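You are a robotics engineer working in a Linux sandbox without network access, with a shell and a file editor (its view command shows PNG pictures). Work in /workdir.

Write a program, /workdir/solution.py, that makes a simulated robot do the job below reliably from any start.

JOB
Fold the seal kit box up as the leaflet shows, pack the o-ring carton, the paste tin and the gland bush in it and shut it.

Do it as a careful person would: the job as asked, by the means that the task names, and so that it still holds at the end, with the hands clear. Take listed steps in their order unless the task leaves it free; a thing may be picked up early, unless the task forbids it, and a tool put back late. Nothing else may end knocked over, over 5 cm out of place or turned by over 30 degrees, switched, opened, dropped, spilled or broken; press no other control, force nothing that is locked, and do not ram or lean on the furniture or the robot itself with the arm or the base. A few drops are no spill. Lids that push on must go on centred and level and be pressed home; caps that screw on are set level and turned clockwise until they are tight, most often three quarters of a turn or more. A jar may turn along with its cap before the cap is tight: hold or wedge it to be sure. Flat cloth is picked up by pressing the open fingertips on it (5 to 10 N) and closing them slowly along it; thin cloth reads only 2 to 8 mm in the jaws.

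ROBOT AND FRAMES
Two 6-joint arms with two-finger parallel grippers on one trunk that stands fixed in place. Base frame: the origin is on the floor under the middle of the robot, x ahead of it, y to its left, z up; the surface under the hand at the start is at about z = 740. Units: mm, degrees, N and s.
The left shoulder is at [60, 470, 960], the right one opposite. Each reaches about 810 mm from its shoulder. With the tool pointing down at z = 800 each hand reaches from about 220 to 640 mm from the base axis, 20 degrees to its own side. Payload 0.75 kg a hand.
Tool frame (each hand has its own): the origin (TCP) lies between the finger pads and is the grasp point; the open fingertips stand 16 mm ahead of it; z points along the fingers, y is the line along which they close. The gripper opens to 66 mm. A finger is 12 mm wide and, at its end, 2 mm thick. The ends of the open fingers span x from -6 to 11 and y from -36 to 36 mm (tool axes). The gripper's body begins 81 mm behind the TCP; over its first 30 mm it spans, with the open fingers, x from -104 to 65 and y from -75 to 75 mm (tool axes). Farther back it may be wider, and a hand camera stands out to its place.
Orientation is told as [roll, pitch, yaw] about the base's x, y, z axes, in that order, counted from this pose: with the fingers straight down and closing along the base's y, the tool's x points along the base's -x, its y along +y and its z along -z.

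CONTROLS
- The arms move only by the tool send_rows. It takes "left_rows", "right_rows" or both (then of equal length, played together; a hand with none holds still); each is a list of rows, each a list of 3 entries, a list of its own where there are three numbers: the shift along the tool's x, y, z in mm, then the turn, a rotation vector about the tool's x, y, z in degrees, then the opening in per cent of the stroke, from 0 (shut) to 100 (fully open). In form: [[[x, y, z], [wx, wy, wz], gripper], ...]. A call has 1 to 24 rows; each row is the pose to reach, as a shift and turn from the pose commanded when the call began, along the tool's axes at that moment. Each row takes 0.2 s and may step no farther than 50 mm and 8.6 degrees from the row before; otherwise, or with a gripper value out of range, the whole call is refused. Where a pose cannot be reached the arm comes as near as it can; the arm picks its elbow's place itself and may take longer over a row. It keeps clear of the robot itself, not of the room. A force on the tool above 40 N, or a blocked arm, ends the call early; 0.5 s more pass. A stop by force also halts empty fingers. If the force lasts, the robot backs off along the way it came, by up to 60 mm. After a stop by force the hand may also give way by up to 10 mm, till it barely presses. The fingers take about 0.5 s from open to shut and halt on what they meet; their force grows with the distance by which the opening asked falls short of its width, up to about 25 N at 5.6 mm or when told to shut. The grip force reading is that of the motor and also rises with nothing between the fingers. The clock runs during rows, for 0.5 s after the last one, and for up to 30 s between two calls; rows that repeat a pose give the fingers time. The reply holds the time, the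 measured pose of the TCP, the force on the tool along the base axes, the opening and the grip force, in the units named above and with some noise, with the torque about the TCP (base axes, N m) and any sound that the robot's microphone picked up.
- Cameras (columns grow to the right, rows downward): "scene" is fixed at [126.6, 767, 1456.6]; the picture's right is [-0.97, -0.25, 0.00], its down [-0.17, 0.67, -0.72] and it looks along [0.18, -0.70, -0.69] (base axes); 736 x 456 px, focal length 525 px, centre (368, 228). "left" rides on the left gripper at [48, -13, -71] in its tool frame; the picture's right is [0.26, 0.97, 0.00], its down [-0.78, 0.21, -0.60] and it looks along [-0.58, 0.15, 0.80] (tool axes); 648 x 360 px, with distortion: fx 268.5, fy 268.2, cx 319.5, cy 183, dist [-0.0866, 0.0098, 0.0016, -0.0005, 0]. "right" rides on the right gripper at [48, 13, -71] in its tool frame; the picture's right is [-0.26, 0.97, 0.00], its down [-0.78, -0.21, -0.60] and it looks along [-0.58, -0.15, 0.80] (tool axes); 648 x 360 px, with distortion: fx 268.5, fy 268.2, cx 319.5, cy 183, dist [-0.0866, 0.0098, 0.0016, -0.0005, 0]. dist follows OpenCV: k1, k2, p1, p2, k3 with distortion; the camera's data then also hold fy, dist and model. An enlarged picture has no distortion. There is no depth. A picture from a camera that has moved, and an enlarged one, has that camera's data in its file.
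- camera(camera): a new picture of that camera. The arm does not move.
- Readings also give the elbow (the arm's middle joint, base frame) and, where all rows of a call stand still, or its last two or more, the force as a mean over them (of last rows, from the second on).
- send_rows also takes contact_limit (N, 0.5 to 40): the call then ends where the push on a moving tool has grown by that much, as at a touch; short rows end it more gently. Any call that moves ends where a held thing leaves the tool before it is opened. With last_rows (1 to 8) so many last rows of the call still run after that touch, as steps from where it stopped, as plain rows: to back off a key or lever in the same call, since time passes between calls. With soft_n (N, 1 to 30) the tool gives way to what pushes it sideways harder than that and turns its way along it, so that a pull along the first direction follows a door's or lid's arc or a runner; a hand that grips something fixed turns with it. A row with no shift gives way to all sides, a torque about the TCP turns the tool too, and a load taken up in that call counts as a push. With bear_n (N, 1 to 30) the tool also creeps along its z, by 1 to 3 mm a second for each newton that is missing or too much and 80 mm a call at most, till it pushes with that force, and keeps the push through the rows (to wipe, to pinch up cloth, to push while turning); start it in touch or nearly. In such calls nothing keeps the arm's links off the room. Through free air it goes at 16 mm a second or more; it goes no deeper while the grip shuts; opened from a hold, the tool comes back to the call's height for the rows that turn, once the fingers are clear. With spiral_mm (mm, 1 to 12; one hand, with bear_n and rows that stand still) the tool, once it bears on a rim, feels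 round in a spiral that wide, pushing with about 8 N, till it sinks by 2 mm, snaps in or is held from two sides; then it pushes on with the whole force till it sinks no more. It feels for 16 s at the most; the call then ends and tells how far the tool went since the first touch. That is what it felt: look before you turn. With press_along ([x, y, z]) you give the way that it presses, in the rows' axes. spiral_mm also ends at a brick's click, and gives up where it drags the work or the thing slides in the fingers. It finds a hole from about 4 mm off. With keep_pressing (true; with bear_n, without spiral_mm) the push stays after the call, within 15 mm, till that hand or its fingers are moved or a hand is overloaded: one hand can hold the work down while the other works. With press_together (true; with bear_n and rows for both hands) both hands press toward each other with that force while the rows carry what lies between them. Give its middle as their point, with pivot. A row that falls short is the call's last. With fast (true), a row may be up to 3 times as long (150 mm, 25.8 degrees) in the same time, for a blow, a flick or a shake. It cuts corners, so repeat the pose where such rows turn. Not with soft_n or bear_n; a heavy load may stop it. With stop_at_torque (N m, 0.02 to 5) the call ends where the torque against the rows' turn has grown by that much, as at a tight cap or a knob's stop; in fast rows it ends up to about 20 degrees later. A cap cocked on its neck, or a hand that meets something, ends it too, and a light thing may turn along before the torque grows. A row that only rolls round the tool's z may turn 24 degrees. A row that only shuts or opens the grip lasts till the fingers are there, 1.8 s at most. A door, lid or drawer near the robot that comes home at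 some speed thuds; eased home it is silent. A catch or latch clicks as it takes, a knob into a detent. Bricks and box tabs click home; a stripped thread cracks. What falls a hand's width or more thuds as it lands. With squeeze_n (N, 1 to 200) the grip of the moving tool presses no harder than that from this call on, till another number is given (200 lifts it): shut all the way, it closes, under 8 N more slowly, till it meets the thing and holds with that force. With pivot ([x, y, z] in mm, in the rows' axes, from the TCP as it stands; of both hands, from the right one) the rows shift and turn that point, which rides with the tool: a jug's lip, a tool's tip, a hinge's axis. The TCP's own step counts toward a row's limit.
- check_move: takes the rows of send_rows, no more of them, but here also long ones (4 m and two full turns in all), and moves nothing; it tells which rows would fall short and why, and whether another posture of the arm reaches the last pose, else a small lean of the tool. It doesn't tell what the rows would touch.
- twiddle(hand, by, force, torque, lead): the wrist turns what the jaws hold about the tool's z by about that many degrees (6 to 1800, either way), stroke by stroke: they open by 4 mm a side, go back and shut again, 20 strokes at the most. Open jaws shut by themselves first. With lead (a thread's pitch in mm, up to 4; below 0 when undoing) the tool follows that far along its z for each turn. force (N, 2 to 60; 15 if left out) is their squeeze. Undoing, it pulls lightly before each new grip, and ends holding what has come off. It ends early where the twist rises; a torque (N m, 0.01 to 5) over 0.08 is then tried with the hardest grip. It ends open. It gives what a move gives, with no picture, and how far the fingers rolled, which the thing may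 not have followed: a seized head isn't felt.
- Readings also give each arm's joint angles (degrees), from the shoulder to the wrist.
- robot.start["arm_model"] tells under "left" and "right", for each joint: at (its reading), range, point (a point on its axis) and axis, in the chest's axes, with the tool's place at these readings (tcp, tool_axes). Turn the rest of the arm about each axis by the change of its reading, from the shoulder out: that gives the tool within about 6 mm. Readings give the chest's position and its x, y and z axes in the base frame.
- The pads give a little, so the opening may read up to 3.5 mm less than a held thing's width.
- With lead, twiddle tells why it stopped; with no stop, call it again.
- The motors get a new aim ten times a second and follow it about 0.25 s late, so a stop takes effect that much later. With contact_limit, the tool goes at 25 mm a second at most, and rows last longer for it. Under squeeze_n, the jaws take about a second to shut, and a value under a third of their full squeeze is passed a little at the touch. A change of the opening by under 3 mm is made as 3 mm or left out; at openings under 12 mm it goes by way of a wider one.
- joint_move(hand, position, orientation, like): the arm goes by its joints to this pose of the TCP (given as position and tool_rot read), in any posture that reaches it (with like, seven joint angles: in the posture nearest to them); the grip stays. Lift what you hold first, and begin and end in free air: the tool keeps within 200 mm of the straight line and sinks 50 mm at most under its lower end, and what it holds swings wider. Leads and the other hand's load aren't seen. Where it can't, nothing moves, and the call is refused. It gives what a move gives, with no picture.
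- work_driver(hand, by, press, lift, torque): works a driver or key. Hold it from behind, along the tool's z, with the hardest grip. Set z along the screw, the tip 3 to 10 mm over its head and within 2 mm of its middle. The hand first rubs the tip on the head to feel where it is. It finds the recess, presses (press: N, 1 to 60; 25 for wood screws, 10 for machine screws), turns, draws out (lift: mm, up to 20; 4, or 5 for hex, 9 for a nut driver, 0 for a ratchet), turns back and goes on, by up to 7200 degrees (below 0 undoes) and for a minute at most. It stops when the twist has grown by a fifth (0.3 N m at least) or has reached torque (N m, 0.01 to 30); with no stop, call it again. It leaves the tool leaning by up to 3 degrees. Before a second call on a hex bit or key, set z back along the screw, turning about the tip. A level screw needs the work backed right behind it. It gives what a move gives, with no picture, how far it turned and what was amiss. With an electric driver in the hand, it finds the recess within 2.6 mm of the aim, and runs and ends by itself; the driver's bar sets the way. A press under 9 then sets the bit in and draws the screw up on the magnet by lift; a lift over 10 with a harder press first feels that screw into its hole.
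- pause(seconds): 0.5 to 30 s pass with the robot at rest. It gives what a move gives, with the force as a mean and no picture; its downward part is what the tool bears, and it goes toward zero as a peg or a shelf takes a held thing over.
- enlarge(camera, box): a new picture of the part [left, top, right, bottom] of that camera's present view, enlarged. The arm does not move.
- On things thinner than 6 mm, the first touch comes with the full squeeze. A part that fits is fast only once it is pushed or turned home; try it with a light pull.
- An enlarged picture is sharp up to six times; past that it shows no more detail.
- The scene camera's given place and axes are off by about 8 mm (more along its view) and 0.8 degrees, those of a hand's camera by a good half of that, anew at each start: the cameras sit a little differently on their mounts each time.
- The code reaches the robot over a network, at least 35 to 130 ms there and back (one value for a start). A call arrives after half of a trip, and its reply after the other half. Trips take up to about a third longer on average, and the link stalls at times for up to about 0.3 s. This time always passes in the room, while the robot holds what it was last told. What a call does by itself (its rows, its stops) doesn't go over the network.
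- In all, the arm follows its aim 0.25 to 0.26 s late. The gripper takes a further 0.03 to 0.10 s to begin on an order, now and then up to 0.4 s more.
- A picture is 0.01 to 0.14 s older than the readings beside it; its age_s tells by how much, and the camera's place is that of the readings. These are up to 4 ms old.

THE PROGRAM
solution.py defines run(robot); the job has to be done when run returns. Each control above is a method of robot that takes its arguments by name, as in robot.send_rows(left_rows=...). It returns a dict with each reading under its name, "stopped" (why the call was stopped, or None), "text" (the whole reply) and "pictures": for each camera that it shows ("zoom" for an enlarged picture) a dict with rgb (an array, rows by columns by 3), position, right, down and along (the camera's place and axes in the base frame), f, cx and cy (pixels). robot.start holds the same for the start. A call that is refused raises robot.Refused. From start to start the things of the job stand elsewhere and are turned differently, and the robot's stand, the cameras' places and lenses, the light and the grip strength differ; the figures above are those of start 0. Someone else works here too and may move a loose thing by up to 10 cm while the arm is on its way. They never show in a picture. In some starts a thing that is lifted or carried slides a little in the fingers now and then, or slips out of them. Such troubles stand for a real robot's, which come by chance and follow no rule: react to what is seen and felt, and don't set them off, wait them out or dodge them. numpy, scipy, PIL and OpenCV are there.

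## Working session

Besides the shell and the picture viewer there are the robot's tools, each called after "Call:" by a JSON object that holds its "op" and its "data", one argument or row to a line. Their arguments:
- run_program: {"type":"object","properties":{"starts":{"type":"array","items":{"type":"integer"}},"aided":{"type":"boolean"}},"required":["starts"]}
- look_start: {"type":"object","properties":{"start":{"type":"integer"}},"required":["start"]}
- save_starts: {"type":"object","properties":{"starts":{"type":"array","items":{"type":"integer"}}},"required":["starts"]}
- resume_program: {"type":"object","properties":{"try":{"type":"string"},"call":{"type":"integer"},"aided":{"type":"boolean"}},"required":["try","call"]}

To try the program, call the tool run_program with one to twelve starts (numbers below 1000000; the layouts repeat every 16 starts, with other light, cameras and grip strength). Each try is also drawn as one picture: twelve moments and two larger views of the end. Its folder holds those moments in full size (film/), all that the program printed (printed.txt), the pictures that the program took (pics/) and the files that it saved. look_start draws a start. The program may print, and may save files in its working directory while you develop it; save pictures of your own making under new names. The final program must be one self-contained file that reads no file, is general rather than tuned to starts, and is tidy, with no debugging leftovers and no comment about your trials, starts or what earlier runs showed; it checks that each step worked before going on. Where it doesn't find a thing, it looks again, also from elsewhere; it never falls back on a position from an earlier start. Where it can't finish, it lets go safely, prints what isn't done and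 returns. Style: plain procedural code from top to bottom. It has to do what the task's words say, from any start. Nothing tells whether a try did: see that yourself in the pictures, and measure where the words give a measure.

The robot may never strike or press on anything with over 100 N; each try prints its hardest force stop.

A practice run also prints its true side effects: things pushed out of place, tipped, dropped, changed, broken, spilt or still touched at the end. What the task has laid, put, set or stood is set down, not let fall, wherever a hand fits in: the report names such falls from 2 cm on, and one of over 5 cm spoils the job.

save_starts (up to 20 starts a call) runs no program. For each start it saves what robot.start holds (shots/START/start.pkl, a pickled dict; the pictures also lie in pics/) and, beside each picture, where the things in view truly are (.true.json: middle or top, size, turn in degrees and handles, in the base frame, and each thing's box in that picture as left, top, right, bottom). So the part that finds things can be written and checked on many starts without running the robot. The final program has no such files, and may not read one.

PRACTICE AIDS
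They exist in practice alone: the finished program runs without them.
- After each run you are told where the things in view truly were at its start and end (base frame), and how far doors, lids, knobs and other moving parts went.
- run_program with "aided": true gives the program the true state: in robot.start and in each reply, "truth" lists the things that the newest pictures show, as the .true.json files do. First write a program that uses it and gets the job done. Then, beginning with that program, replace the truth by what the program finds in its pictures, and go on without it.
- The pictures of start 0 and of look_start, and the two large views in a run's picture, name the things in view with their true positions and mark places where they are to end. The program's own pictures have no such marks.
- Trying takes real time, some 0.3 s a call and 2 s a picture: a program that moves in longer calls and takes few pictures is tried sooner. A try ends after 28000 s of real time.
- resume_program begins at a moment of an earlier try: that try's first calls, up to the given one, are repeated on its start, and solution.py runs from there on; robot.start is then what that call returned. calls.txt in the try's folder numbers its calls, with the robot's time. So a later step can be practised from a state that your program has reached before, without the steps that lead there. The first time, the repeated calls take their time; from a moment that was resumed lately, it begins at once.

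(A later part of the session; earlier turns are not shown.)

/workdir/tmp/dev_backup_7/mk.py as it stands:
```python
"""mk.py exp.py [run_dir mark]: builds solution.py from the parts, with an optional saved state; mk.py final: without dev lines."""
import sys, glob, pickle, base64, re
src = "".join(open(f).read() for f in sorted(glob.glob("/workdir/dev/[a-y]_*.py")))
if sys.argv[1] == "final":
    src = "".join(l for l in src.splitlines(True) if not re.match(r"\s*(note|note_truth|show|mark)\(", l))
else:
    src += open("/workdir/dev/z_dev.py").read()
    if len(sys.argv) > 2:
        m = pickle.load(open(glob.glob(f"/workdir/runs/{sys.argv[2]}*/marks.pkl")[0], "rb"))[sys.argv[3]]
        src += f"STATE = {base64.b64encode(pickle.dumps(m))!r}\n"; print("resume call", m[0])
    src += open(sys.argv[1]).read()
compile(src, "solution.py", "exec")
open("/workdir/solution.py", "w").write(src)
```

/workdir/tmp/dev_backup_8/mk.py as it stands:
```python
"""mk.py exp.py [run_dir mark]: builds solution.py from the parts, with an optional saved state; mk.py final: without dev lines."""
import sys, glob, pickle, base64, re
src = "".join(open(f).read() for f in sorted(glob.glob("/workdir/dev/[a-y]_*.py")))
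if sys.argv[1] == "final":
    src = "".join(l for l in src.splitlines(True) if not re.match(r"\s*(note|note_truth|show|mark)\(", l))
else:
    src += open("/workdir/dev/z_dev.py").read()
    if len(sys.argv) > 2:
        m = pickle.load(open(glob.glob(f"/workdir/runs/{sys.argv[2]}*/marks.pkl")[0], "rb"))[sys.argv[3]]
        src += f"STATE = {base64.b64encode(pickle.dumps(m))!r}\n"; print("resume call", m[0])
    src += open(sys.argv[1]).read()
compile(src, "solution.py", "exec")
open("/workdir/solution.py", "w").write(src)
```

```bash
cd /workdir; python3 dev/mk.py final; wc solution.py; grep -nE "\b(note|note_truth|show|mark|tr)\(" solution.py; python3 -m pyflakes solution.py 2>&1 | head -20; cat dev/fake.py | head -90; cat dev/x38.py
```

```text
 2151 14081 99214 solution.py
python3.13: No module named pyflakes
"""Offline stand-in for the robot: ideal arms, no contact; catches hangs and bad rows."""
import sys, pickle, numpy as np, json, os
from scipy.spatial.transform import Rotation as Rot
os.makedirs("/workdir/tmp/fk", exist_ok=True); os.chdir("/workdir/tmp/fk"); os.system("rm -f *")
ns = {}; exec(compile(open("/workdir/solution.py").read(), "solution.py", "exec"), ns)
st = int(sys.argv[1]); S = ns["S"]; pose, rz = ns["pose"], ns["rz"]
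LEAF = json.load(open("/workdir/tmp/leaf.json"))
class Fake:
    class Refused(Exception): pass
    def __init__(s):
        s.start = pickle.load(open(f"/workdir/shots/{st}/start.pkl", "rb"))
        s.start["truth"] = [t for c in ("scene", "left", "right") for t in json.load(open(f"/workdir/shots/{st}/pics/000_{c}.true.json"))["things"]]
        s.r = dict(s.start); s.n = 0; s.T = None
    def send_rows(s, **kw):
        s.n += 1; r = dict(s.r)
        for h in ("left", "right"):
            rows = kw.get(h + "_rows"); P = np.eye(4)
            assert len(rows or []) <= 24
            for p, w, g in rows or []:
                T = ns["pose"](p, ns["rv"](w)); d, a = ns["apart"](T, P); P = T
                assert d <= 50 and a <= 8.6 and 0 <= g <= 100, (d, a, g)
            q = S[h]["aim"] - S[h]["offset"]; P = ns["fk"](h, q)
            if (q < ns["LIMITS"][:, 0]).any() or (q > ns["LIMITS"][:, 1]).any(): print("UNREACHABLE", h, P[:3, 3], q)
            r[h + "_position"] = P[:3, 3].tolist(); r[h + "_width"] = max(S.get("thick", 2.0), S[h]["grip"] * .66)
            r[h + "_tool_rot"] = Rot.from_matrix(P[:3, :3] @ ns["R0"]).as_euler("xyz", degrees=True).tolist()
            r[h + "_joint angles"] = np.insert(q, 2, 0).tolist()
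        r['stopped'] = None; s.r = r; return r
    def pic(s, h):
        T = ns["here"](h) @ S[h]["seat"]
        return dict(s.start["pictures"][h], position=T[:3, 3], right=T[:3, 0], down=T[:3, 1], along=T[:3, 2])
    def camera(s, camera): s.n += 1; return dict(s.r, pictures={camera: s.pic(camera)} if camera != "scene" else {})
    def pause(s, seconds): s.n += 1; return dict(s.r)
    def enlarge(s, camera, box):
        assert 0 <= box[0] < box[2] <= 648 and 0 <= box[1] < box[3] <= 360, box
        s.n += 1; return dict(s.r, pictures={"zoom": s.pic(camera)})
def track(views, key, box, a):
    a = dict(a)
    if key == "inner" and a["front"] < 10: a.update(inner=19, top=1)
    elif key in ns["FLAPS"] and a[key] < 16: a[key] = 22
    return 1, 0.8, box, a
ns["track"] = track; ns["note_truth"] = lambda key: None
f = Fake(); th = {t["name"]: t for t in f.start["truth"]}; P = lambda t: pose([*t["centre"][:2], 740], rz(t["yaw"]))
def find_blank(): S["box"] = P(th["seal kit box"])
def find_things():
    S["items"] = {k: P(th[k]) for k in ns["ITEMS"]}; S["left end"] = ns["box_shape"]()[0][2][:, 1].max()
    S["fixtures"] = ns["fixture_shapes"](pose([*LEAF[str(st)][:2], 740], rz(LEAF[str(st)][2])), pose(np.array(th["jack ram"]["centre"]) * [1, 1, 0] + [80, -10, 769]))
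ns["STEPS"] = (("a", find_blank), ("b", find_things)) + ns["STEPS"][2:]
_fi, _lg = ns["find_item"], ns["let_go"]
def find_item(name): S["last"] = S["items"][name]; return _fi(name)
def seek(name, *a, **k): S["thick"] = ns["ITEMS"][name][1] * (S["angles"]["lid"] < 50); return ns["raised"](S["last"], 740 - S["last"][2, 3]), float(S["angles"]["lid"] < 50)
def let_go(*a): S["thick"] = 2; _lg(*a)
_rock = ns["rock"]
def rock(t): S["thick"] = 8.5; _rock(t)
ns["rock"] = rock
_seat = ns["seat"]
def seat(*a):
    S["fake"] = S.get("fake", 0) + 1; S["clicks"] += 2 * (S["fake"] > 1); S["thick"] = 8.5; _seat(*a)
    if S["fake"] == 1: S["angles"].update(front=52, top=41, inner=48)
ns["seat"] = seat
ns.update(find_item=find_item, seek=seek, let_go=let_go)
ns["run"](f); print("calls", f.n); os.system("grep -E 'MARK|NO VIEW' notes.txt | tail -2; grep TROUBLE notes.txt; grep -A20 END notes.txt")
def run(robot):
    begin(Dev(robot, 0, 3000)); steps(0)
```

```bash
cd /workdir; cat dev/b_room.py dev/c_box.py
```

```text
# ---------------------------------------------------------------- keeping clear

def block(lo, hi, T=np.eye(4), spacing=30.0):
    """A cuboid: the inverse of its pose, its half sizes and points along its edges."""
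    lo, hi = np.minimum(lo, hi).astype(float), np.maximum(lo, hi).astype(float)
    ticks = [np.linspace(a, b, int(np.ceil((b - a) / spacing)) + 1) for a, b in zip(lo, hi)]
    grid = np.stack(np.meshgrid(*ticks), -1).reshape(-1, 3)
    edge = ((grid == lo) | (grid == hi)).sum(1) >= 2
    return inv(T @ pose((lo + hi) / 2))[None], (hi - lo)[None] / 2, tf(T, grid[edge])


def join(*shapes):
    return tuple(np.concatenate(part) for part in zip(*shapes))


def moved(T, shape):
    return shape[0] @ inv(T), shape[1], tf(T, shape[2])


def distance(points, shape):
    """Least distance of the points from the shape; below zero if one lies inside."""
    d = np.abs(points @ shape[0][:, :3, :3].transpose(0, 2, 1) + shape[0][:, None, :3, 3]) - shape[1][:, None]
    deepest = np.maximum(np.maximum(d[..., 0], d[..., 1]), d[..., 2]).min()
    d = np.maximum(d, 0)
    return deepest if deepest < 0 else np.sqrt(np.einsum("ijk,ijk->ij", d, d).min())


def gap(a, b):
    return min(distance(a[2], b), distance(b[2], a))


PALM = join(block([-20, -77, -100], [28, 77, -73]), block([-33, -33, -135], [33, 33, -100]),
            block([-107, -27, -141], [-33, 27, -103]), block([28, -25, -92], [70, 25, -70]),
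            block([-42, -42, -240], [42, 42, -135], spacing=55))
FINGER = join(block([-24, 0, -73], [32, 27, -40]), block([-13, 0, -40], [22, 20, -15]),
              block([-5, 0, -15], [14, 11, 3]), block([-1, 0, 3], [10, 5, 16]))
FOREARM = block([30, -38, -38], [300, 38, 38], spacing=45)
PLATFORM = block([-300, -700, 700], [170, 700, 833], spacing=2000)
UNSEEN_FIXTURES = [(block([0, -300, 0], [300, 600, 330], pose([450, 0, TABLE], ry(20)), 2000), 25),
                   (block([330, -700, TABLE], [650, -180, 900], spacing=2000), 25),
                   (block([0, -700, 700], [900, 700, 780], spacing=2000), 25)]


def fingers(width):
    return moved(pose([0, width / 2, 0]), FINGER), moved(pose([9, -width / 2, 0], rz(180)), FINGER)


def hand_shape(width):
    return join(PALM, *fingers(width))


def arm_shape(h, q, hand):
    T, points, axes = chain(h, q)
    along = unit(points[3] - points[2])
    forearm = pose(points[2], np.column_stack([along, axes[2], np.cross(along, axes[2])]))
    return join(moved(T, hand), moved(forearm, FOREARM))


def other_arm(h):
    o = OTHER[h]
    return arm_shape(o, S[o]["aim"], hand_shape(S[o]["width"]))


def joint_room(h, q):
    """Degrees left to the nearest end of a joint, to a straight wrist or to a straight elbow."""
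    q = q - S[h]["offset"]
    return min((q - LIMITS[:, 0]).min(), (LIMITS[:, 1] - q).min(), q[4] - 10, q[2] - 18)


def room(h, q, hand, things=(), spare=0):
    """Millimetres by which an arm keeps clear of the robot, the furniture and other things, beyond a margin."""
    arm = arm_shape(h, q, hand)
    as_read = tf(fk(h, q - S[h]["offset"]), hand[2])
    least = min(distance(as_read, PLATFORM) - S["berth"], distance(arm[2], PLATFORM) - 5, *(gap(arm, s) - m for s, m in S["fixtures"]))
    return min(least - spare, arm[2][:len(PALM[2]), 2].min() - TABLE - 10, *(gap(arm, s) - m for s, m in things))


def postures(h, poses, width, things=(), spare=None):
    """Joint angles for a run of poses; None if one is out of reach or not clear."""
    qs, spare = [ik(h, T) for T in poses], S["spare"] if spare is None else spare
    if any(q is None or joint_room(h, q) < 3 + spare for q in qs) or any(np.abs(a - b).max() > 120 for a, b in zip(qs, qs[1:])):
        return None
    hand, halfway = hand_shape(width), [(a + b) / 2 for a, b in zip(qs, qs[1:]) if np.abs(a - b).max() < 20]
    return qs if all(room(h, q, hand, things, spare) >= 0 for q in qs) and all(room(h, q, hand) >= -1 for q in halfway) else None


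def route(h, goal, hand, things):
    """Postures by which the arm gets to the goal without touching anything."""
    start = S[h]["aim"]
    ends = [min(0.0, room(h, q, hand, things)) - 1.5 for q in (start, goal)]

    def free(a, b):
        n = int(np.abs((b - a) * [8, 8, 7, 3, 4, 2]).max() / 14) + 2
        least = min(ends[0] if a is start else 0, ends[1] if b is goal else 0)
        order = sorted(np.arange(1, n) / n, key=lambda s: (s * 4) % 1)
        return all(room(h, a + (b - a) * s, hand, things) >= least for s in order)

    def ways_out(q):
        T = fk(h, q)
        toward = unit(np.r_[[60, -470 * SIDE[h]] - T[:2, 3], 0])
        shifts = [d * v for d in (35, 70, 120, 180) for v in ([0, 0, 1.0], -T[:3, 2], [0, 0, 1] + 0.6 * toward) @ np.eye(3)]
        found = [ik(h, pose(shift) @ T) for shift in shifts]
        return [w for w in found if w is not None and joint_room(h, w) > 2 and room(h, w, hand, things) >= 0]

    if free(start, goal):
        return [goal]
    outs = [start] + [w for w in ways_out(start) if free(start, w)]
    ins = [goal] + [w for w in ways_out(goal) if free(w, goal)]
    for _, a, b in sorted(((i + j, a, b) for i, a in enumerate(outs) for j, b in enumerate(ins)), key=lambda t: t[0])[1:]:
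        if free(a, b):
            return [w for w in (a, b) if w is not start and w is not goal] + [goal]
    rng = np.random.default_rng(0)
    for _ in range(150):
        a, b = outs[rng.integers(len(outs))], ins[rng.integers(len(ins))]
        via = (a + b) / 2 + [0, -15, -15, 0, 0, 0] + rng.normal(0, [15, 15, 20, 20, 20, 30])
        if joint_room(h, via) > 2 and room(h, via, hand, things) >= 0 and free(a, via) and free(via, b):
            return [w for w in (a, via, b) if w is not start and w is not goal] + [goal]
    raise Failed(f"the {h} hand finds no free way")


def go(h, goal, grip=None, things=None):
    """Move an arm through free air to a posture."""
    grip = S[h]["grip"] if grip is None else grip
    things = surroundings(h) if things is None else things
    way = route(h, goal, hand_shape(max(S[h]["width"], grip * 0.66)), things)
    S[h]["trim"] = NONE
    if not play({h: swing(h, way, grip) + [(goal, grip, NONE)] * 2}):
        raise Failed(f"the {h} hand met something on its way")
    catch_up(h)


# ---------------------------------------------------------------- the box
# Its frame: the middle of the floor's under side; x (u) away from the robot, y (v) toward the lid.

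def both_halves(half):
    return half + [(-u, v) for u, v in half[::-1]]


def make_panels():
    """For each panel: the panel that it hangs on, a point and the axis of its crease, and its outline."""
    panels = {"floor": (None, (0, 0), (1, 0), both_halves([(86.5, -81.5), (86.5, 81.6)])),
              "front": ("floor", (0, -81.5), (-1, 0), both_halves([(88.4, -132.5), (88.4, -85), (86.5, -81.5)])),
              "top": ("front", (0, -132.5), (-1, 0), both_halves([(83.8, -139.4), (84, -132.5)])),
              "inner": ("top", (0, -139.4), (-1, 0), both_halves([(29.5, -190.6), (33, -193.7), (63, -193.7), (66, -190.6), (80.2, -190.6), (83.8, -139.4)])),
              "back": ("floor", (0, 81.6), (1, 0), both_halves([(86.3, 81.6), (86.3, 132.4)])),
              "lid": ("back", (0, 132.4), (1, 0), both_halves([(82.3, 132.4), (82.3, 286)])),
              "flap": ("lid", (0, 286), (1, 0), both_halves([(76.9, 286), (65.4, 328.8)]))}
    for name, s in (("far", 1), ("near", -1)):
        for key, parent, point, axis, outline in (
                (name, "floor", (86.5 * s, 0), (0, -s), [(86.5, -79.5), (137.5, -79.5), (137.5, 79.5), (86.5, 79.5)]),
                (name + " front ear", name, (0, -78.3), (-1, 0), [(89.7, -140), (125.2, -140), (135.6, -119.5), (135.6, -78.3), (89.7, -78.3)]),
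                (name + " back ear", name, (0, 78.3), (1, 0), [(89.7, 78.3), (135.5, 78.3), (135.5, 116.5), (125.2, 136.6), (89.7, 136.6)]),
                (name + " wing", "lid", (81.6 * s, 0), (0, -s),
                 [(81.6, 139.4), (91, 141), (98.6, 146.2), (107, 155), (115, 168), (124.6, 186.4), (124.6, 262.2), (81.6, 280)])):
            panels[key] = (parent, point, axis, [(s * u, v) for u, v in outline[::s]])
    return panels


PANELS = make_panels()
STRIP = ("front", "top", "inner")
FRONT_EARS = ("far front ear", "near front ear")
LOCKED = (*STRIP, *FRONT_EARS, "far", "near")       # the panels that the rolled front wall holds square
CARD = 3.0
ITEMS = {"o-ring carton": (70, 50, 20), "paste tin": (47, 47, 19), "gland bush": (42, 42, 20)}
SLABS = {k: block([*np.min(p[3], 0), 0], [*np.max(p[3], 0), CARD]) for k, p in PANELS.items()}


def panel_poses(box, angles):
    poses = {None: box}
    for key, (parent, point, axis, _) in PANELS.items():
        R, p = rv(np.r_[axis, 0] * angles.get(key, 0.0)), np.r_[point, CARD / 2]
        poses[key] = poses[parent] @ pose(p - R @ p, R)
    return poses


def box_shape(without=(), standing=False):
    """The box as it stands now; with standing, only the panels that rise from the table."""
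    poses = panel_poses(S["box"], S["angles"])
    slabs = [moved(poses[k], SLABS[k]) for k in PANELS if not k.startswith(tuple(without))]
    slabs = [s for s in slabs if not standing or s[2][:, 2].max() > TABLE + 12]
    return [join(*slabs)] if slabs else []


def rocked(box, angle):
    """Pose of the floor after it has been turned up about the back wall's crease."""
    return box @ inv(panel_poses(np.eye(4), {"back": angle})["back"])


def floor_tilt():
    return np.degrees(np.arctan2(-S["box"][2, 1], S["box"][2, 2]))


def footing():
    """Where the floor lies, or would lie if the tray were let down."""
    return rocked(S["box"], -floor_tilt())


def is_rolled(angles):
    """Whether the front wall stands with its inner wall rolled over the ears."""
    return angles["front"] > 80 and angles["top"] + angles["inner"] > 165


def in_tray(T):
    return (np.abs(tf(inv(S["box"]), T[:3, 3])[:2]) < 80).all() and is_rolled(S["angles"])


def shift_box(box):
    """Take the box, with what lies in it, to be at another pose."""
    S["items"] = {name: box @ inv(S["box"]) @ T if in_tray(T) else T for name, T in S["items"].items()}
    S["box"] = box


def item_shape(name):
    x, y, z = np.array(ITEMS[name]) / [2, 2, 1]
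    if x != y:
        return block([-x, -y, 0], [x, y, z], spacing=12)
    return join(*(block([-0.93 * x, -0.39 * y, 0], [0.93 * x, 0.39 * y, z], pose(NONE, rz(a))) for a in (0, 45, 90, 135)))


ITEM_SHAPES = {name: item_shape(name) for name in ITEMS}


def item_shapes(without=None, loose=False):
    """The things to pack; with loose, only those outside the tray."""
    shapes = [moved(T, ITEM_SHAPES[name]) for name, T in S["items"].items() if name != without and not (loose and in_tray(T))]
    return [join(*shapes)] if shapes else []


def surroundings(h):
    """All that a hand has to keep clear of on its way, with a margin for each."""
    return [(other_arm(h), 20)] + [(s, 10) for s in box_shape() + item_shapes()]


def neighbours(without=()):
    """All that a hand has to keep clear of while it works on some panels."""
    return [(s, 2) for s in box_shape(without, True)] + [(s, 4) for s in item_shapes()]
```

```bash
cd /workdir; cat dev/e_hold.py dev/f_fold.py
```

```text
# ---------------------------------------------------------------- fingertips

TIP = np.array([4.5, 0, 17.0])
PARKED = {"left": np.array([20, -12, 100, 0, 92, 20.0]), "right": np.array([20, -12, 100, 0, 92, 20.0])}


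def tip_at(point, R):
    return pose(point - R @ TIP, R)


def raised(T, by):
    return pose(UP * by) @ T


def homeward(h, point):
    """Bearing from a point to a hand's shoulder."""
    return np.degrees(np.arctan2(-470 * SIDE[h] - point[1], 60 - point[0]))


def swept(h, qs, width):
    hand = hand_shape(width)
    return [(arm_shape(h, q, hand), 12) for q in qs]


def plan_holder(h, spots, things):
    """Postures above and on the card, for holding it down on the table with both fingertips."""
    things = [(s, 3) for s in box_shape(standing=True) + item_shapes()] + things
    for tilt in (20, 30, 38):
        for spot in spots:
            point = tf(S["box"], [*spot, CARD + 1.3 + 5 * sin(tilt)])
            for swing in (0, 25, -25, 50, -50):
                for roll in (0, 180):
                    T = tip_at(point, lean(homeward(h, point) + swing, tilt, roll))
                    qs = postures(h, [T, T @ pose([0, 0, -35])], 40, things)
                    if qs:
                        return qs[::-1]
    return None


def hold_down(h, qs, force=22.0):
    go(h, qs[0], 40 / 0.66)
    settle(h)
    rows = through(h, [fk(h, qs[1])], step=8)
    play({h: rows + [(qs[1], S[h]["grip"], -UP * f) for f in np.linspace(3, force, 4)]})


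def lift_off(h):
    T = aimed(h)
    play({h: [(S[h]["aim"], S[h]["grip"], S[h]["push"] * k) for k in (0.6, 0.2)] + through(h, [T @ pose([0, 0, -35])])})


def park(h):
    """Take a hand out of the other one's way."""
    if np.abs(S[h]["aim"] - PARKED[h]).max() > 1:
        go(h, PARKED[h])


# ---------------------------------------------------------------- folding a flap with one hand

# For each flap: its width, and places along its crease where the fingers can take it.
FLAPS = {"far": (51, (10, 35, -15, 60, -40, -62)), "near": (51, (10, 35, -15, 60, -40, -62)),
         "far wing": (43, (222, 202, 246)), "near wing": (43, (222, 202, 246)),
         "flap": (42.8, (0, 25, -25, 48, -48)), "inner": (51.2, (0, -18, 18, -73, 73))}
KEEPS = 0.6         # share of its deepest fold that a crease keeps after it has been held there
SKIN = 2.3          # height over a surface at which a fingertip's model point lies when the finger touches


def crease_frame(key, spot):
    """On the table under a crease; x points along the flat flap, z up."""
    parent, point, axis, _ = PANELS[key]
    base = panel_poses(S["box"], S["angles"])["lid"] if parent == "lid" else S["box"]
    return base @ pose([*(point + np.abs(axis) * spot), 0], rz(np.degrees(np.arctan2(axis[0], -axis[1]))))


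def jaw(K, point, tilt, hold, finger, width, depth=0.0):
    """Pose astride a crease, tilted inward, with the outer (1) or inner (-1) pad at a point, depth over its tip."""
    side, cant = hold
    R = ry(-tilt) @ rx(cant) @ lean(0, 0, 90 * side)
    low = 4.5 + 4.5 * np.clip(cant / 12, -1, 1) * -side
    return K @ pose(point - R @ [low, finger * side * width / 2, 16 - depth], R)


def pad_push(T, force, hold, finger, width):
    """The push of one fingertip, as a force and a torque between the two."""
    return np.r_[force, np.cross(T[:3, :3] @ [0, finger * hold[0] * width / 2, 0], force) / 1000]


def choose_hold(key, poses, width, suits=lambda h, K, qs: True):
    """The first hand, place and way of holding with which all the poses are in reach and clear."""
    yielding = (key, *FRONT_EARS) if key == "inner" else (key,)
    things = neighbours(yielding)
    for cant in (0, 14, -14, 26, -26):
        for h in HANDS:
            for spot in FLAPS[key][1]:
                K = crease_frame(key, spot)
                for hold in ((1, cant), (-1, cant)):
                    qs = postures(h, poses(K, hold), width, things)
                    if qs and suits(h, K, qs):
                        return h, K, hold, qs
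    return None


def on_bench(h, K, qs):
    """Whether the card can be pressed down at a place."""
    return K[0, 3] > 235 + S["spare"] and K[1, 3] < S["left end"] - 10 - S["spare"]


def plan_stroke(key):
    width = FLAPS[key][0] + 10.5

    def poses(K, hold):
        return [jaw(K, [-3.5, 0, z], t, (hold[0], hold[1] * max(t, 0) / 45), -1, width)
                for z, t in ((32, -3), (5, -3), (5, 9), (5, 21), (5, 33), (5, 45), (33, 35))]

    def can_press(h, K, qs):
        sent = fk(h, qs[1] + strain(h, qs[1], -18 * UP) - S[h]["offset"])
        return on_bench(h, K, qs) and distance(tf(sent, PALM[2]), PLATFORM) > 6 + S["spare"]
    return choose_hold(key, poses, width, can_press)


def edge_stroke(key, slant):
    """Lift a flat flap: one fingertip holds the card down at the crease, the other takes the edge up by friction.

    Tells whether the edge stayed on the finger to the end, and the hand's slant for a next try."""
    h, K, hold, qs = with_room(lambda: plan_stroke(key))
    span = FLAPS[key][0] + 3.5
    wide, loose = span + 7, span - 16

    def row(tilt, width, opening, force, z=CARD + SKIN):
        T = jaw(K, [-np.interp(tilt, [10, 25], [3.5, 0.5]), 0, z], tilt, (hold[0], hold[1] * max(tilt, 0) / 45), -1, width)
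        return ik(h, T), opening / 0.66, pad_push(T, np.array([0, 0, -force]), hold, -1, width)

    park(OTHER[h])
    go(h, qs[0], wide / 0.66)
    play({h: [row(slant, wide, wide, 0, z) for z in (22, 13, 13)]})
    settle(h)
    play({h: [row(slant, wide, wide, f, z) for f, z in ((0, 9), (2, 5.3), (8, 5.3), (18, 5.3))]})
    play({h: [row(slant, w, loose, 18) for w in np.linspace(wide, span, 5)] + [row(slant, span, loose, 18)] * 2}, squeeze_n=12)
    slid = span - S[h]["width"]
    skated = tf(inv(K) @ here(h), [4.5, hold[0] * S[h]["width"] / 2, 16])[0] < span - 12
    note("caught", S[h]["width"], "of", span, "slant", slant, "skated", skated, tr(), (inv(K) @ here(h))[:3, 3] - (inv(K) @ aimed(h))[:3, 3])
    if slid > 12:
        play({h: [row(slant, span, loose, f, z) for f, z in ((9, 5.3), (2, 5.3), (0, 9), (0, 20), (0, 32))]})
        return False, slant + (-0.8 if skated else 1.0)
    play({h: [row(t, np.interp(t, [10, 25], [span, span - 6]), loose, np.interp(t, [15, 35], [18, 10]))
              for t in np.linspace(slant, 45, 15)[1:]]}, squeeze_n=12)
    lifted = S[h]["width"] > loose + 3
    note(key, h, hold, "stroke: width", S[h]["width"], lifted, tr())
    # The weight comes off before the fingers open, or the inner one would dig into the crease.
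    play({h: [row(45, span - 6, loose, f, z) for f, z in ((5, 5.3), (0, 5.3), (0, 8))] +
             [row(t, wide, wide, 0, z) for t, z in ((45, 10), (45, 14), (40, 22), (35, 33))]})
    note("off", tr())
    return lifted, slant + 0.5 * (slid > 6)


def pinch_pose(K, key, hold, angle, tilt, depth, width):
    """Pose with the outer pad on the edge of a flap that stands at an angle."""
    return jaw(K, ry(-angle) @ [FLAPS[key][0], 0, -1.5] + [0, 0, 1.5], tilt, hold, 1, width, depth)


def plan_pinch(key, turn_to=None, suits=on_bench):
    """How to get the fingers round a flap's edge, and, if asked, to turn it over from there."""
    angle = S["angles"][key]
    tilt = max(-9.0, angle - 90) if angle > 30 or turn_to else -9.0
    depth = min(14.0, (FLAPS[key][0] * sin(angle) - 3.5) / cos(tilt) - 1)
    slack = 3 + depth * np.tan(np.radians(90 - angle + tilt))

    def poses(K, hold):
        T = pinch_pose(K, key, hold, angle, tilt, depth, slack)
        turned = [pinch_pose(K, key, hold, a, a - 90, depth, 3) for a in np.linspace(85, turn_to or 85, 5)]
        return [T @ pose([0, 0, -30]), T] + (turned if turn_to else [])
    found = choose_hold(key, poses, slack + 16, suits)
    return found and (*found, tilt, depth, slack)


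def pinch(key, plan):
    """Take a flap by its faces; as the fingers shut, it comes upright between them."""
    h, K, hold, qs, tilt, depth, slack = plan
    angle, T = S["angles"][key], fk(h, qs[1])
    park(OTHER[h])
    go(h, qs[0], (slack + 16) / 0.66)
    play({h: through(h, [T @ pose([0, 0, -depth - 6])], step=8)})
    settle(h)
    play({h: through(h, [T], step=6)})
    rows = [(qs[1], max(0, slack - 4) / 0.66, NONE)] * 2
    for a in np.arange(angle + 7, 90 + tilt + 7, 7):
        a = min(a, 90 + tilt)
        width = 3 + depth * np.tan(np.radians(90 - a + tilt))
        T = pose([0, 0, 1.5]) @ pinch_pose(K, key, hold, a, tilt, depth, width)
        rows.append((ik(h, T), max(0, width - 10) / 0.66, NONE))
    play({h: rows + [(rows[-1][0], 0, NONE)] * 3}, squeeze_n=200)
    note(key, "pinch: width", S[h]["width"], "depth", round(depth), tr())
    return h, K, hold, 90 + tilt, depth


def let_go(h, opening=30.0, back=35.0):
    T = aimed(h)
    play({h: [(S[h]["aim"], opening / 0.66, NONE)] * 4 + through(h, [T @ pose([0, 0, -back])], opening / 0.66)})


def overfold(key, peak):
    """Turn a flap over in the fingers, press it on down till its crease sets, and ease it back."""
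    start_crease(key)
    turned = min(133, peak - 5)
    h, K, hold, angle, depth = pinch(key, with_room(lambda: plan_pinch(key, turned)))
    thin = min(S[h]["width"], 2.2)

    def turn(a, b):
        poses = [pose([0, 0, 1]) @ pinch_pose(K, key, hold, c, c - 90, depth, 3) for c in np.linspace(a, b, 10)[1:]]
        return [(ik(h, T), 0, NONE) for T in poses]

    def press(a, force):
        tilt = turned - 90 - 0.3 * (a - turned)
        point = ry(-a) @ [FLAPS[key][0] - depth, 0, -1.5] + [0, 0, 1.5]
        return ik(h, jaw(K, point, tilt, hold, 1, 3 + depth * sin(a - 90 - tilt))), 0, -UP * force

    def short_at(force):
        play({h: [press(peak, force)] * 2}, squeeze_n=10)
        along = (inv(K) @ here(h))[:3, 2]
        short = peak - 90 - np.degrees(np.arctan2(along[0], -along[2]) + np.arctan2(S[h]["width"] - thin + 0.5, depth))
        note("pressed", round(force, 1), S[h]["width"], round(peak - short, 1), S[h]["force"], tr())
        return short

    if 0.8 < S[h]["width"] < 9:
        play({h: turn(angle, turned) + [press(turned + 2, 4), press(turned + 3, 7)]})
        enough = next((f for f in (10, 13, 16, 19, 22, 25) if short_at(f) < 1.5), 25)
        most = min(enough, 18 if key in LOCKED else 24)
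        force = min(most, 0.85 * enough)
        for seconds in (1, 2.5, 2.5, 2.5, 2.5, 2.5):
            take_readings(S["robot"].pause(seconds=seconds))
            force = np.clip(force + np.clip(short_at(force) / 2, -3, 1.5), 2, most)
        for row in (press((turned + peak) / 2, force / 2), press(turned + 3, 1), turn(turned + 1, turned)[-1]):
            play({h: [row] * 2})
        play({h: turn(turned, 93)}, squeeze_n=200)
        S["angles"].update({k: -13.0 for k in family(key)}, **{key: KEEPS * peak})
    let_go(h)


def start_crease(key):
    """Stroke a flat flap up till a finger can get under it."""
    slant = -2.8
    for _ in range(9):
        angle = sum(S["angles"][k] for k in (STRIP if key == "inner" else (key,)))
        if angle > 16.5:
            return
        lifted, slant = edge_stroke(key, slant)
        if not lifted and angle < 6 and key != "inner":
            slant = edge_stroke(key, slant)[1]
        look(key)
    raise Failed(f"the {key} panel does not come up")


def fold(key, bend, peak, least):
    """Bend a panel far past its place, if need be more than once, till it stays there by itself."""
    for attempt in range(5):
        short = least - 1.5 * max(0, attempt - 1) - S["angles"][key]
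        if short <= 0:
            return
        if attempt < 4:
            peak = min(160, peak + 5 * (short < 8))
            bend(key, peak)
            look(key)
    raise Failed(f"the {key} panel does not stay up")


# ---------------------------------------------------------------- moving the box to where the hands can work

def slides(target, count):
    """The moves, step by step, that take the box to a new place on the bench."""
    start = footing()
    return [blend(start, target, (i + 1) / count) @ inv(start) for i in range(count)]


def way_is_clear(target):
    """Whether the box can slide to a place without touching anything."""
    things = [(s, 14) for s in item_shapes(loose=True)] + S["fixtures"]
    whole = box_shape()[0]
    standing = whole[2][whole[2][:, 2] > TABLE + 12]

    def clear(M):
        return np.array([gap(moved(M, whole), s) - m for s, m in things] + [tf(M, whole[2])[:, 0].min() - 110, tf(M, standing)[:, 0].min(initial=999) - 185])
    moves, least = slides(target, 10), np.minimum(clear(np.eye(4)) - 1.5, 0)
    return (clear(moves[-1]) >= 0).all() and all((clear(M) >= least).all() for M in moves[:-1])


def plan_drag(target):
    """A wall by which a hand can take the box to a new place; if none stands yet, a spot to press on."""
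    def goes_along(h, q, width):
        T, moves = fk(h, q), slides(target, 4)
        return postures(h, [M @ T for M in moves] + [moves[-1] @ T @ pose([0, 0, -35])], width, [(s, 4) for s in item_shapes(loose=True)])

    walls = [k for k in (("far wing", "near wing") if floor_tilt() > 5 else ()) + ("far", "near") if 72 < S["angles"][k] < 105]
    for key in walls:
        plan = plan_pinch(key, None, lambda h, K, qs: goes_along(h, qs[1], 30))
        if plan:
            return key, plan
    for h in () if walls else HANDS:
        qs = plan_holder(h, [(0, 60), (-40, 60), (0, 20)], [])
        if qs and goes_along(h, qs[1], 40):
            return "floor", (h, qs)
    return None


def drag(target, key, plan):
    note("drag to", target[:2, 3], round(yaw_of(target)), "by", key, plan[0])
    h, (far, turn) = plan[0], apart(footing(), target)
    moves = slides(target, int(max(far / 10, turn / 3)) + 1)
    if key == "floor":
        park(OTHER[h])
        hold_down(*plan, 8)
        play({h: through(h, [M @ aimed(h) for M in moves], push=-8 * UP)})
        shift_box(moves[-1] @ S["box"])
        lift_off(h)
    else:
        _, K, hold, angle, depth = pinch(key, plan)
        if 0.8 < S[h]["width"] < 9:
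            angle = angle if is_rolled(S["angles"]) else 92
            T = raised(pinch_pose(K, key, hold, angle, angle - 90, depth, 3), 2.5)
            play({h: through(h, [T] + [M @ T for M in moves])})
            shift_box(moves[-1] @ S["box"])
        let_go(h)
    look(key)


def find_place(plan, wish, most):
    """The place nearest to the wished one to which the box can be dragged and at which a step can be planned."""
    start, now, tries = S["box"], footing(), 0
    grid = np.stack(np.meshgrid(np.arange(-150, 151, 15), np.arange(-220, 221, 20), np.arange(-42, 43, 6)), -1).reshape(-1, 3)
    places = grid[np.linalg.norm(grid * [1, 1, 3], axis=1).argsort()] + wish
    for x, y, yaw in places[(np.abs(places - [370, 110, 5]) < [100, 170, 40]).all(1)]:
        target = pose([x, y, TABLE], rz(yaw))
        if tries < most and way_is_clear(target):
            tries, S["spare"] = tries + 1, 4
            shift_box(target @ inv(now) @ start)
            found = plan()
            shift_box(start)
            S["spare"] = 0
            found = found and plan_drag(target)
            if found:
                return target, *found
    return None


def with_room(plan, near=None, tries=250):
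    """The plan for a step; first the box is moved, if there is no such plan where it lies or a better place is wished."""
    wish = S.pop("wish", None)
    for _ in range(8):
        found, now = plan(), footing()
        if found and wish is None:
            return found
        place = find_place(plan, wish or near or [*now[:2, 3], yaw_of(now)], tries)
        if found and (not place or (np.array(apart(now, place[0])) < [25, 6]).all()):
            return found
        if place:
            drag(*place)
        elif not put_aside():
            break
        wish = None
    raise Failed("there is no place on the bench where the hands can do the next step")
```

```bash
cd /workdir; cat dev/g_ears.py dev/j_pack.py
```

```text
# ---------------------------------------------------------------- folding a panel that stands free, with the box held

FLOOR_SPOTS = [(0, 30), (0, -30), (-30, 40), (30, 40), (-30, -40), (0, 60), (0, -55), (0, -110), (0, -165), (-35, -170), (35, -170), (0, 110), (0, 170)]


def panel_grip(point, bearing, side):
    """Tool pose in a panel's frame with the fingertips at a point of it, pointing along a bearing in its plane."""
    z = np.array([cos(bearing), sin(bearing), 0])
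    return tip_at(np.r_[point, CARD / 2], np.column_stack([np.cross(UP * side, z), UP * side, z]))


def grip_poses(key, grip, angles):
    return [panel_poses(S["box"], {**S["angles"], key: a})[key] @ grip for a in angles]


def rest_angle(key):
    """Where an ear is taken; one that has not been folded yet leans outward a little."""
    return S["angles"][key] if S["angles"][key] > 10 else -12.0


def plan_turn(key, peak, grips, holders):
    things = [(s, 0) for s in box_shape((key,), True) + item_shapes()]
    for grip in grips:
        first, last = ([T @ pose([0, 0, d]) for d in (-40, 0)] for T in grip_poses(key, grip, (rest_angle(key), peak * KEEPS)))
        for h in HANDS:
            turn = postures(h, grip_poses(key, grip, np.linspace(rest_angle(key), peak, 7)), 3, things)
            take = turn and postures(h, first, 42, things)
            leave = take and postures(h, last, 24, things)
            holder = leave and holders(OTHER[h], swept(h, turn + leave, 24) + swept(h, take, 42))
            if holder:
                return h, grip, holder
    return None


def turn_panel(h, key, grip, peak):
    """Take a panel by its faces, turn it far past its place, keep it there till the crease sets, and ease it back."""
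    start = rest_angle(key)
    T = grip_poses(key, grip, [start])[0]
    go(h, ik(h, T @ pose([0, 0, -40])), 42 / 0.66)
    play({h: through(h, [T @ pose([0, 0, -22])], step=8)})
    settle(h)
    play({h: through(h, [T], step=7) + [(ik(h, T), 0, NONE)] * 5}, squeeze_n=200)
    note(key, h, "pinched", S[h]["width"], tr())
    if 0.8 < S[h]["width"] < 7 and play({h: through(h, grip_poses(key, grip, np.linspace(start, peak, 24)[1:]), step=30)}):
        take_readings(S["robot"].pause(seconds=20))
        note("held", S[h]["width"], tr())
        play({h: through(h, grip_poses(key, grip, np.linspace(peak, peak * KEEPS, 10)[1:]), step=30)})
        S["angles"][key] = KEEPS * peak
    let_go(h, 24)


def fold_ear(key, peak):
    out, along = (1 if "far" in key else -1), (1 if "back" in key else -1)
    grips = [panel_grip((out * 123.5, along * 113), 90 + out * 90 + lean_by, side) for lean_by in (0, 15, -15) for side in (1, -1)]
    h, grip, holder = with_room(lambda: plan_turn(key, peak, grips, lambda o, things: plan_holder(o, FLOOR_SPOTS, things)))
    park(h)
    hold_down(OTHER[h], holder)
    turn_panel(h, key, grip, peak)
    lift_off(OTHER[h])


# ---------------------------------------------------------------- packing

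SQUEEZE = {"o-ring carton": 7, "paste tin": 12, "gland bush": 12}
TRAY_SPOTS = sorted(product(range(-48, 49, 12), range(-40, 45, 12)), key=lambda s: -s[0] - 1.5 * s[1])
HANDY_SPOTS = sorted(product(range(260, 480, 30), range(-260, -140, 25)), key=lambda s: np.hypot(s[0] - 330, s[1] + 200))
SLACK = 9           # how much wider than a thing the fingers open in the tray


def item_grasp(T, R):
    """Tool pose with the fingertips on both sides of a thing, just over what it stands on."""
    return pose(T[:3, 3] + UP * (10 + 5 * abs(R[2, 0])) - R @ [4.5, 0, 10], R)


def carry_poses(A, B):
    """From a grasp up, over the tray's walls and down to another."""
    high = [raised(T, TABLE + 85 - T[2, 3]) for T in (A, B)]
    return [A, *(blend(*high, s) for s in np.linspace(0, 1, 7)), B]


def open_width(name):
    """How far the fingers open to take a thing."""
    return ITEMS[name][1] + SLACK if in_tray(S["items"][name]) else 66


def ways_to_pick(name):
    """For each hand, tilt and roll with which a thing can be set down: the grasps, at that tilt or a little more, that take it."""
    start, things, ways = S["items"][name], [(s, 4) for s in item_shapes(name)], {}
    for h, tilt, roll in product(HANDS[::-1], (0, 12, 24, 36), (0, 180)):
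        bearings = homeward(h, start[:3, 3]) + np.array(sorted(range(-90, 91, 10), key=abs))
        grasps = [item_grasp(start, lean(b, tilt, roll)) for b in (yaw_of(start) + np.array([0, 180]) if name == "o-ring carton" else bearings)]
        ways[h, tilt, roll] = [T for T in grasps if postures(h, [T, T @ pose([0, 0, -40])], open_width(name), things, 0)][::3]
    return {(h, tilt, roll): grasps + ways.get((h, tilt + 12, roll), []) for (h, tilt, roll), grasps in ways.items()}


def way_to(name, picks, point):
    """The hand, its poses and the thing's pose at the end, for taking a thing to a point in the tray or on the bench."""
    width, others, to_box = ITEMS[name][1] + SLACK, item_shapes(name), inv(S["box"])
    things, tips, inside = [(s, 3) for s in box_shape(standing=True) + others], join(*fingers(width))[2], in_tray(pose(point))
    for turn, h in product((0, 15, -15, 30, -30, 45, -45, 60, -60), HANDS[::-1]):
        bearing = yaw_of(S["box"]) + 15 * round((homeward(h, point) - yaw_of(S["box"])) / 15) + turn
        end = pose(point, rz(bearing))
        body = moved(end, ITEM_SHAPES[name])
        if inside and (np.abs(tf(to_box, body[2])[:, :2] - [0, 2]) > [72, 62]).any() or any(gap(body, s) < 6 for s in others):
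            continue
        if not inside and any(gap(body, s) < 30 for s in others + box_shape() + [s for s, _ in S["fixtures"]]):
            continue
        for (hand, tilt, roll), grasps in picks.items():
            if hand == h and grasps:
                T = item_grasp(end, lean(bearing, tilt, roll))
                low = np.array([p for p in tf(to_box @ T, tips) if p[2] < 56])
                if (not inside or (np.abs(low[:, :2]) < [80, 71]).all()) and postures(h, [T], width, things):
                    for A in grasps:
                        if postures(h, [A], open_width(name), things, 0) and postures(h, carry_poses(A, T), width, things, 0):
                            return h, carry_poses(A, T), end
    return None


def plan_packing(names):
    """A way of packing the first of some things, as far into the tray as can be, that leaves room for the others."""
    name, start = names[0], S["items"][names[0]]
    if start.tobytes() not in S["picks"]:
        S["picks"][start.tobytes()] = ways_to_pick(name)
    ways = (way_to(name, S["picks"][start.tobytes()], tf(S["box"], [*spot, CARD])) for spot in TRAY_SPOTS)
    for way in islice(filter(None, ways), 6):
        S["items"][name] = way[2]
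        rest = len(names) == 1 or plan_packing(names[1:])
        S["items"][name] = start
        if rest:
            return way
    return None


def find_item(name):
    """Look for a thing where it was last seen, then all over the bench; tell whether it was found."""
    last, views = S["items"].get(name, pose([420, -130, TABLE])), []
    spots = [last[:2, 3], last[:2, 3], (300, -140), (450, -150), (590, -150), (450, 20), S["box"][:2, 3], (300, 20)]
    for i, spot in enumerate(spots):
        views += survey("left" if i == 1 or spot[1] > 0 and i else "right", spot, 280 if i < 2 else 340)
        barred = [S["fixtures"][1][0]] + item_shapes(name)
        area = np.r_[last[:2, 3] - 25, last[:2, 3] + 25] if i == 0 else (190, -380, 740, 330)
        T, score = seek(name, views, area, barred=barred) if views else (None, 0)
        note("item", name, i, T if T is None else T[:2, 3], score)
        if score > (0.45 if i < 3 and not in_tray(last) else 0.3):
            S["items"][name] = raised(T, CARD * in_tray(T))
            return True
    return False


def is_packed(name):
    """Whether a thing lies on the tray's floor, clear of where the wings and the tuck flap go."""
    body = moved(inv(S["box"]) @ S["items"][name], ITEM_SHAPES[name])
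    return (np.abs(body[2][:, :2] - [0, 7]) < [78, 73]).all()


def carry(h, name, poses):
    """Take a held thing from the first pose through the others; tell whether it got there."""
    for leg in (poses[1:2], poses[2:-1], [raised(poses[-1], 24)], poses[-1:]):
        if leg[0] is poses[-1]:
            settle(h)
        if not play({h: through(h, leg, step=6 if len(leg) == 1 else 14)}, resume=0) or not is_held(h, name):
            return False
    return True


def is_held(h, name):
    return abs(S[h]["width"] - ITEMS[name][1] + 1) < 5


def move_item(name, h, poses, end):
    """Take a thing and set it down elsewhere; if it meets something on the way, it is put back."""
    start = S["items"][name]
    park(OTHER[h])
    go(h, ik(h, poses[0] @ pose([0, 0, -60])), 100)
    T, score = seek(name, [take_picture(h)], np.r_[start[:2, 3] - 20, start[:2, 3] + 20], start[2, 3])
    note("over", name, T[:2, 3] - start[:2, 3], score)
    if score < 0.3 or apart(T, start)[0] > 5:
        return
    play({h: through(h, [poses[0] @ pose([0, 0, -28])], open_width(name) / 0.66, step=8)})
    settle(h)
    play({h: through(h, poses[:1], step=6)})
    play({h: [(S[h]["aim"], 0, NONE)] * 8}, resume=0, squeeze_n=SQUEEZE[name])
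    note("grasp", name, S[h]["width"])
    if is_held(h, name) and carry(h, name, poses):
        S["items"][name] = end
    elif is_held(h, name):
        nearest = min(range(2, len(poses) - 1), key=lambda i: apart(poses[i], here(h))[0])
        carry(h, name, [here(h), *poses[nearest::-1]])
    note("carried", S[h]["width"], S["items"][name] is end)
    let_go(h, min(66, max(ITEMS[name][1], S[h]["width"]) + SLACK - 1), 70)
    look("floor")


def put_aside():
    """Move the loose thing that is most in the box's way to where it is easy to take; tell whether there was one."""
    unhandy = [k for k, T in S["items"].items() if not in_tray(T) and (T[1, 3] > -130 or T[0, 3] > 500)]
    for name in sorted(unhandy, key=lambda k: -S["items"][k][1, 3]):
        picks = find_item(name) and ways_to_pick(name)
        way = picks and next(filter(None, (way_to(name, picks, np.r_[spot, TABLE]) for spot in HANDY_SPOTS)), None)
        if way:
            note("aside", name, way[2][:2, 3])
            move_item(name, *way)
            return True
    return False


def pack(name):
    for _ in range(6):
        if not find_item(name):
            raise Failed(f"the {name} was not found")
        if is_packed(name) or in_tray(S["items"][name]) and not plan_packing([name]):
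            return
        names = [name] + [k for k in ITEMS if k != name and k in S["items"] and not is_packed(k)]
        move_item(name, *with_room(lambda: plan_packing(names), (350, 55, 8), 15))
    raise Failed(f"the {name} could not be packed")
```

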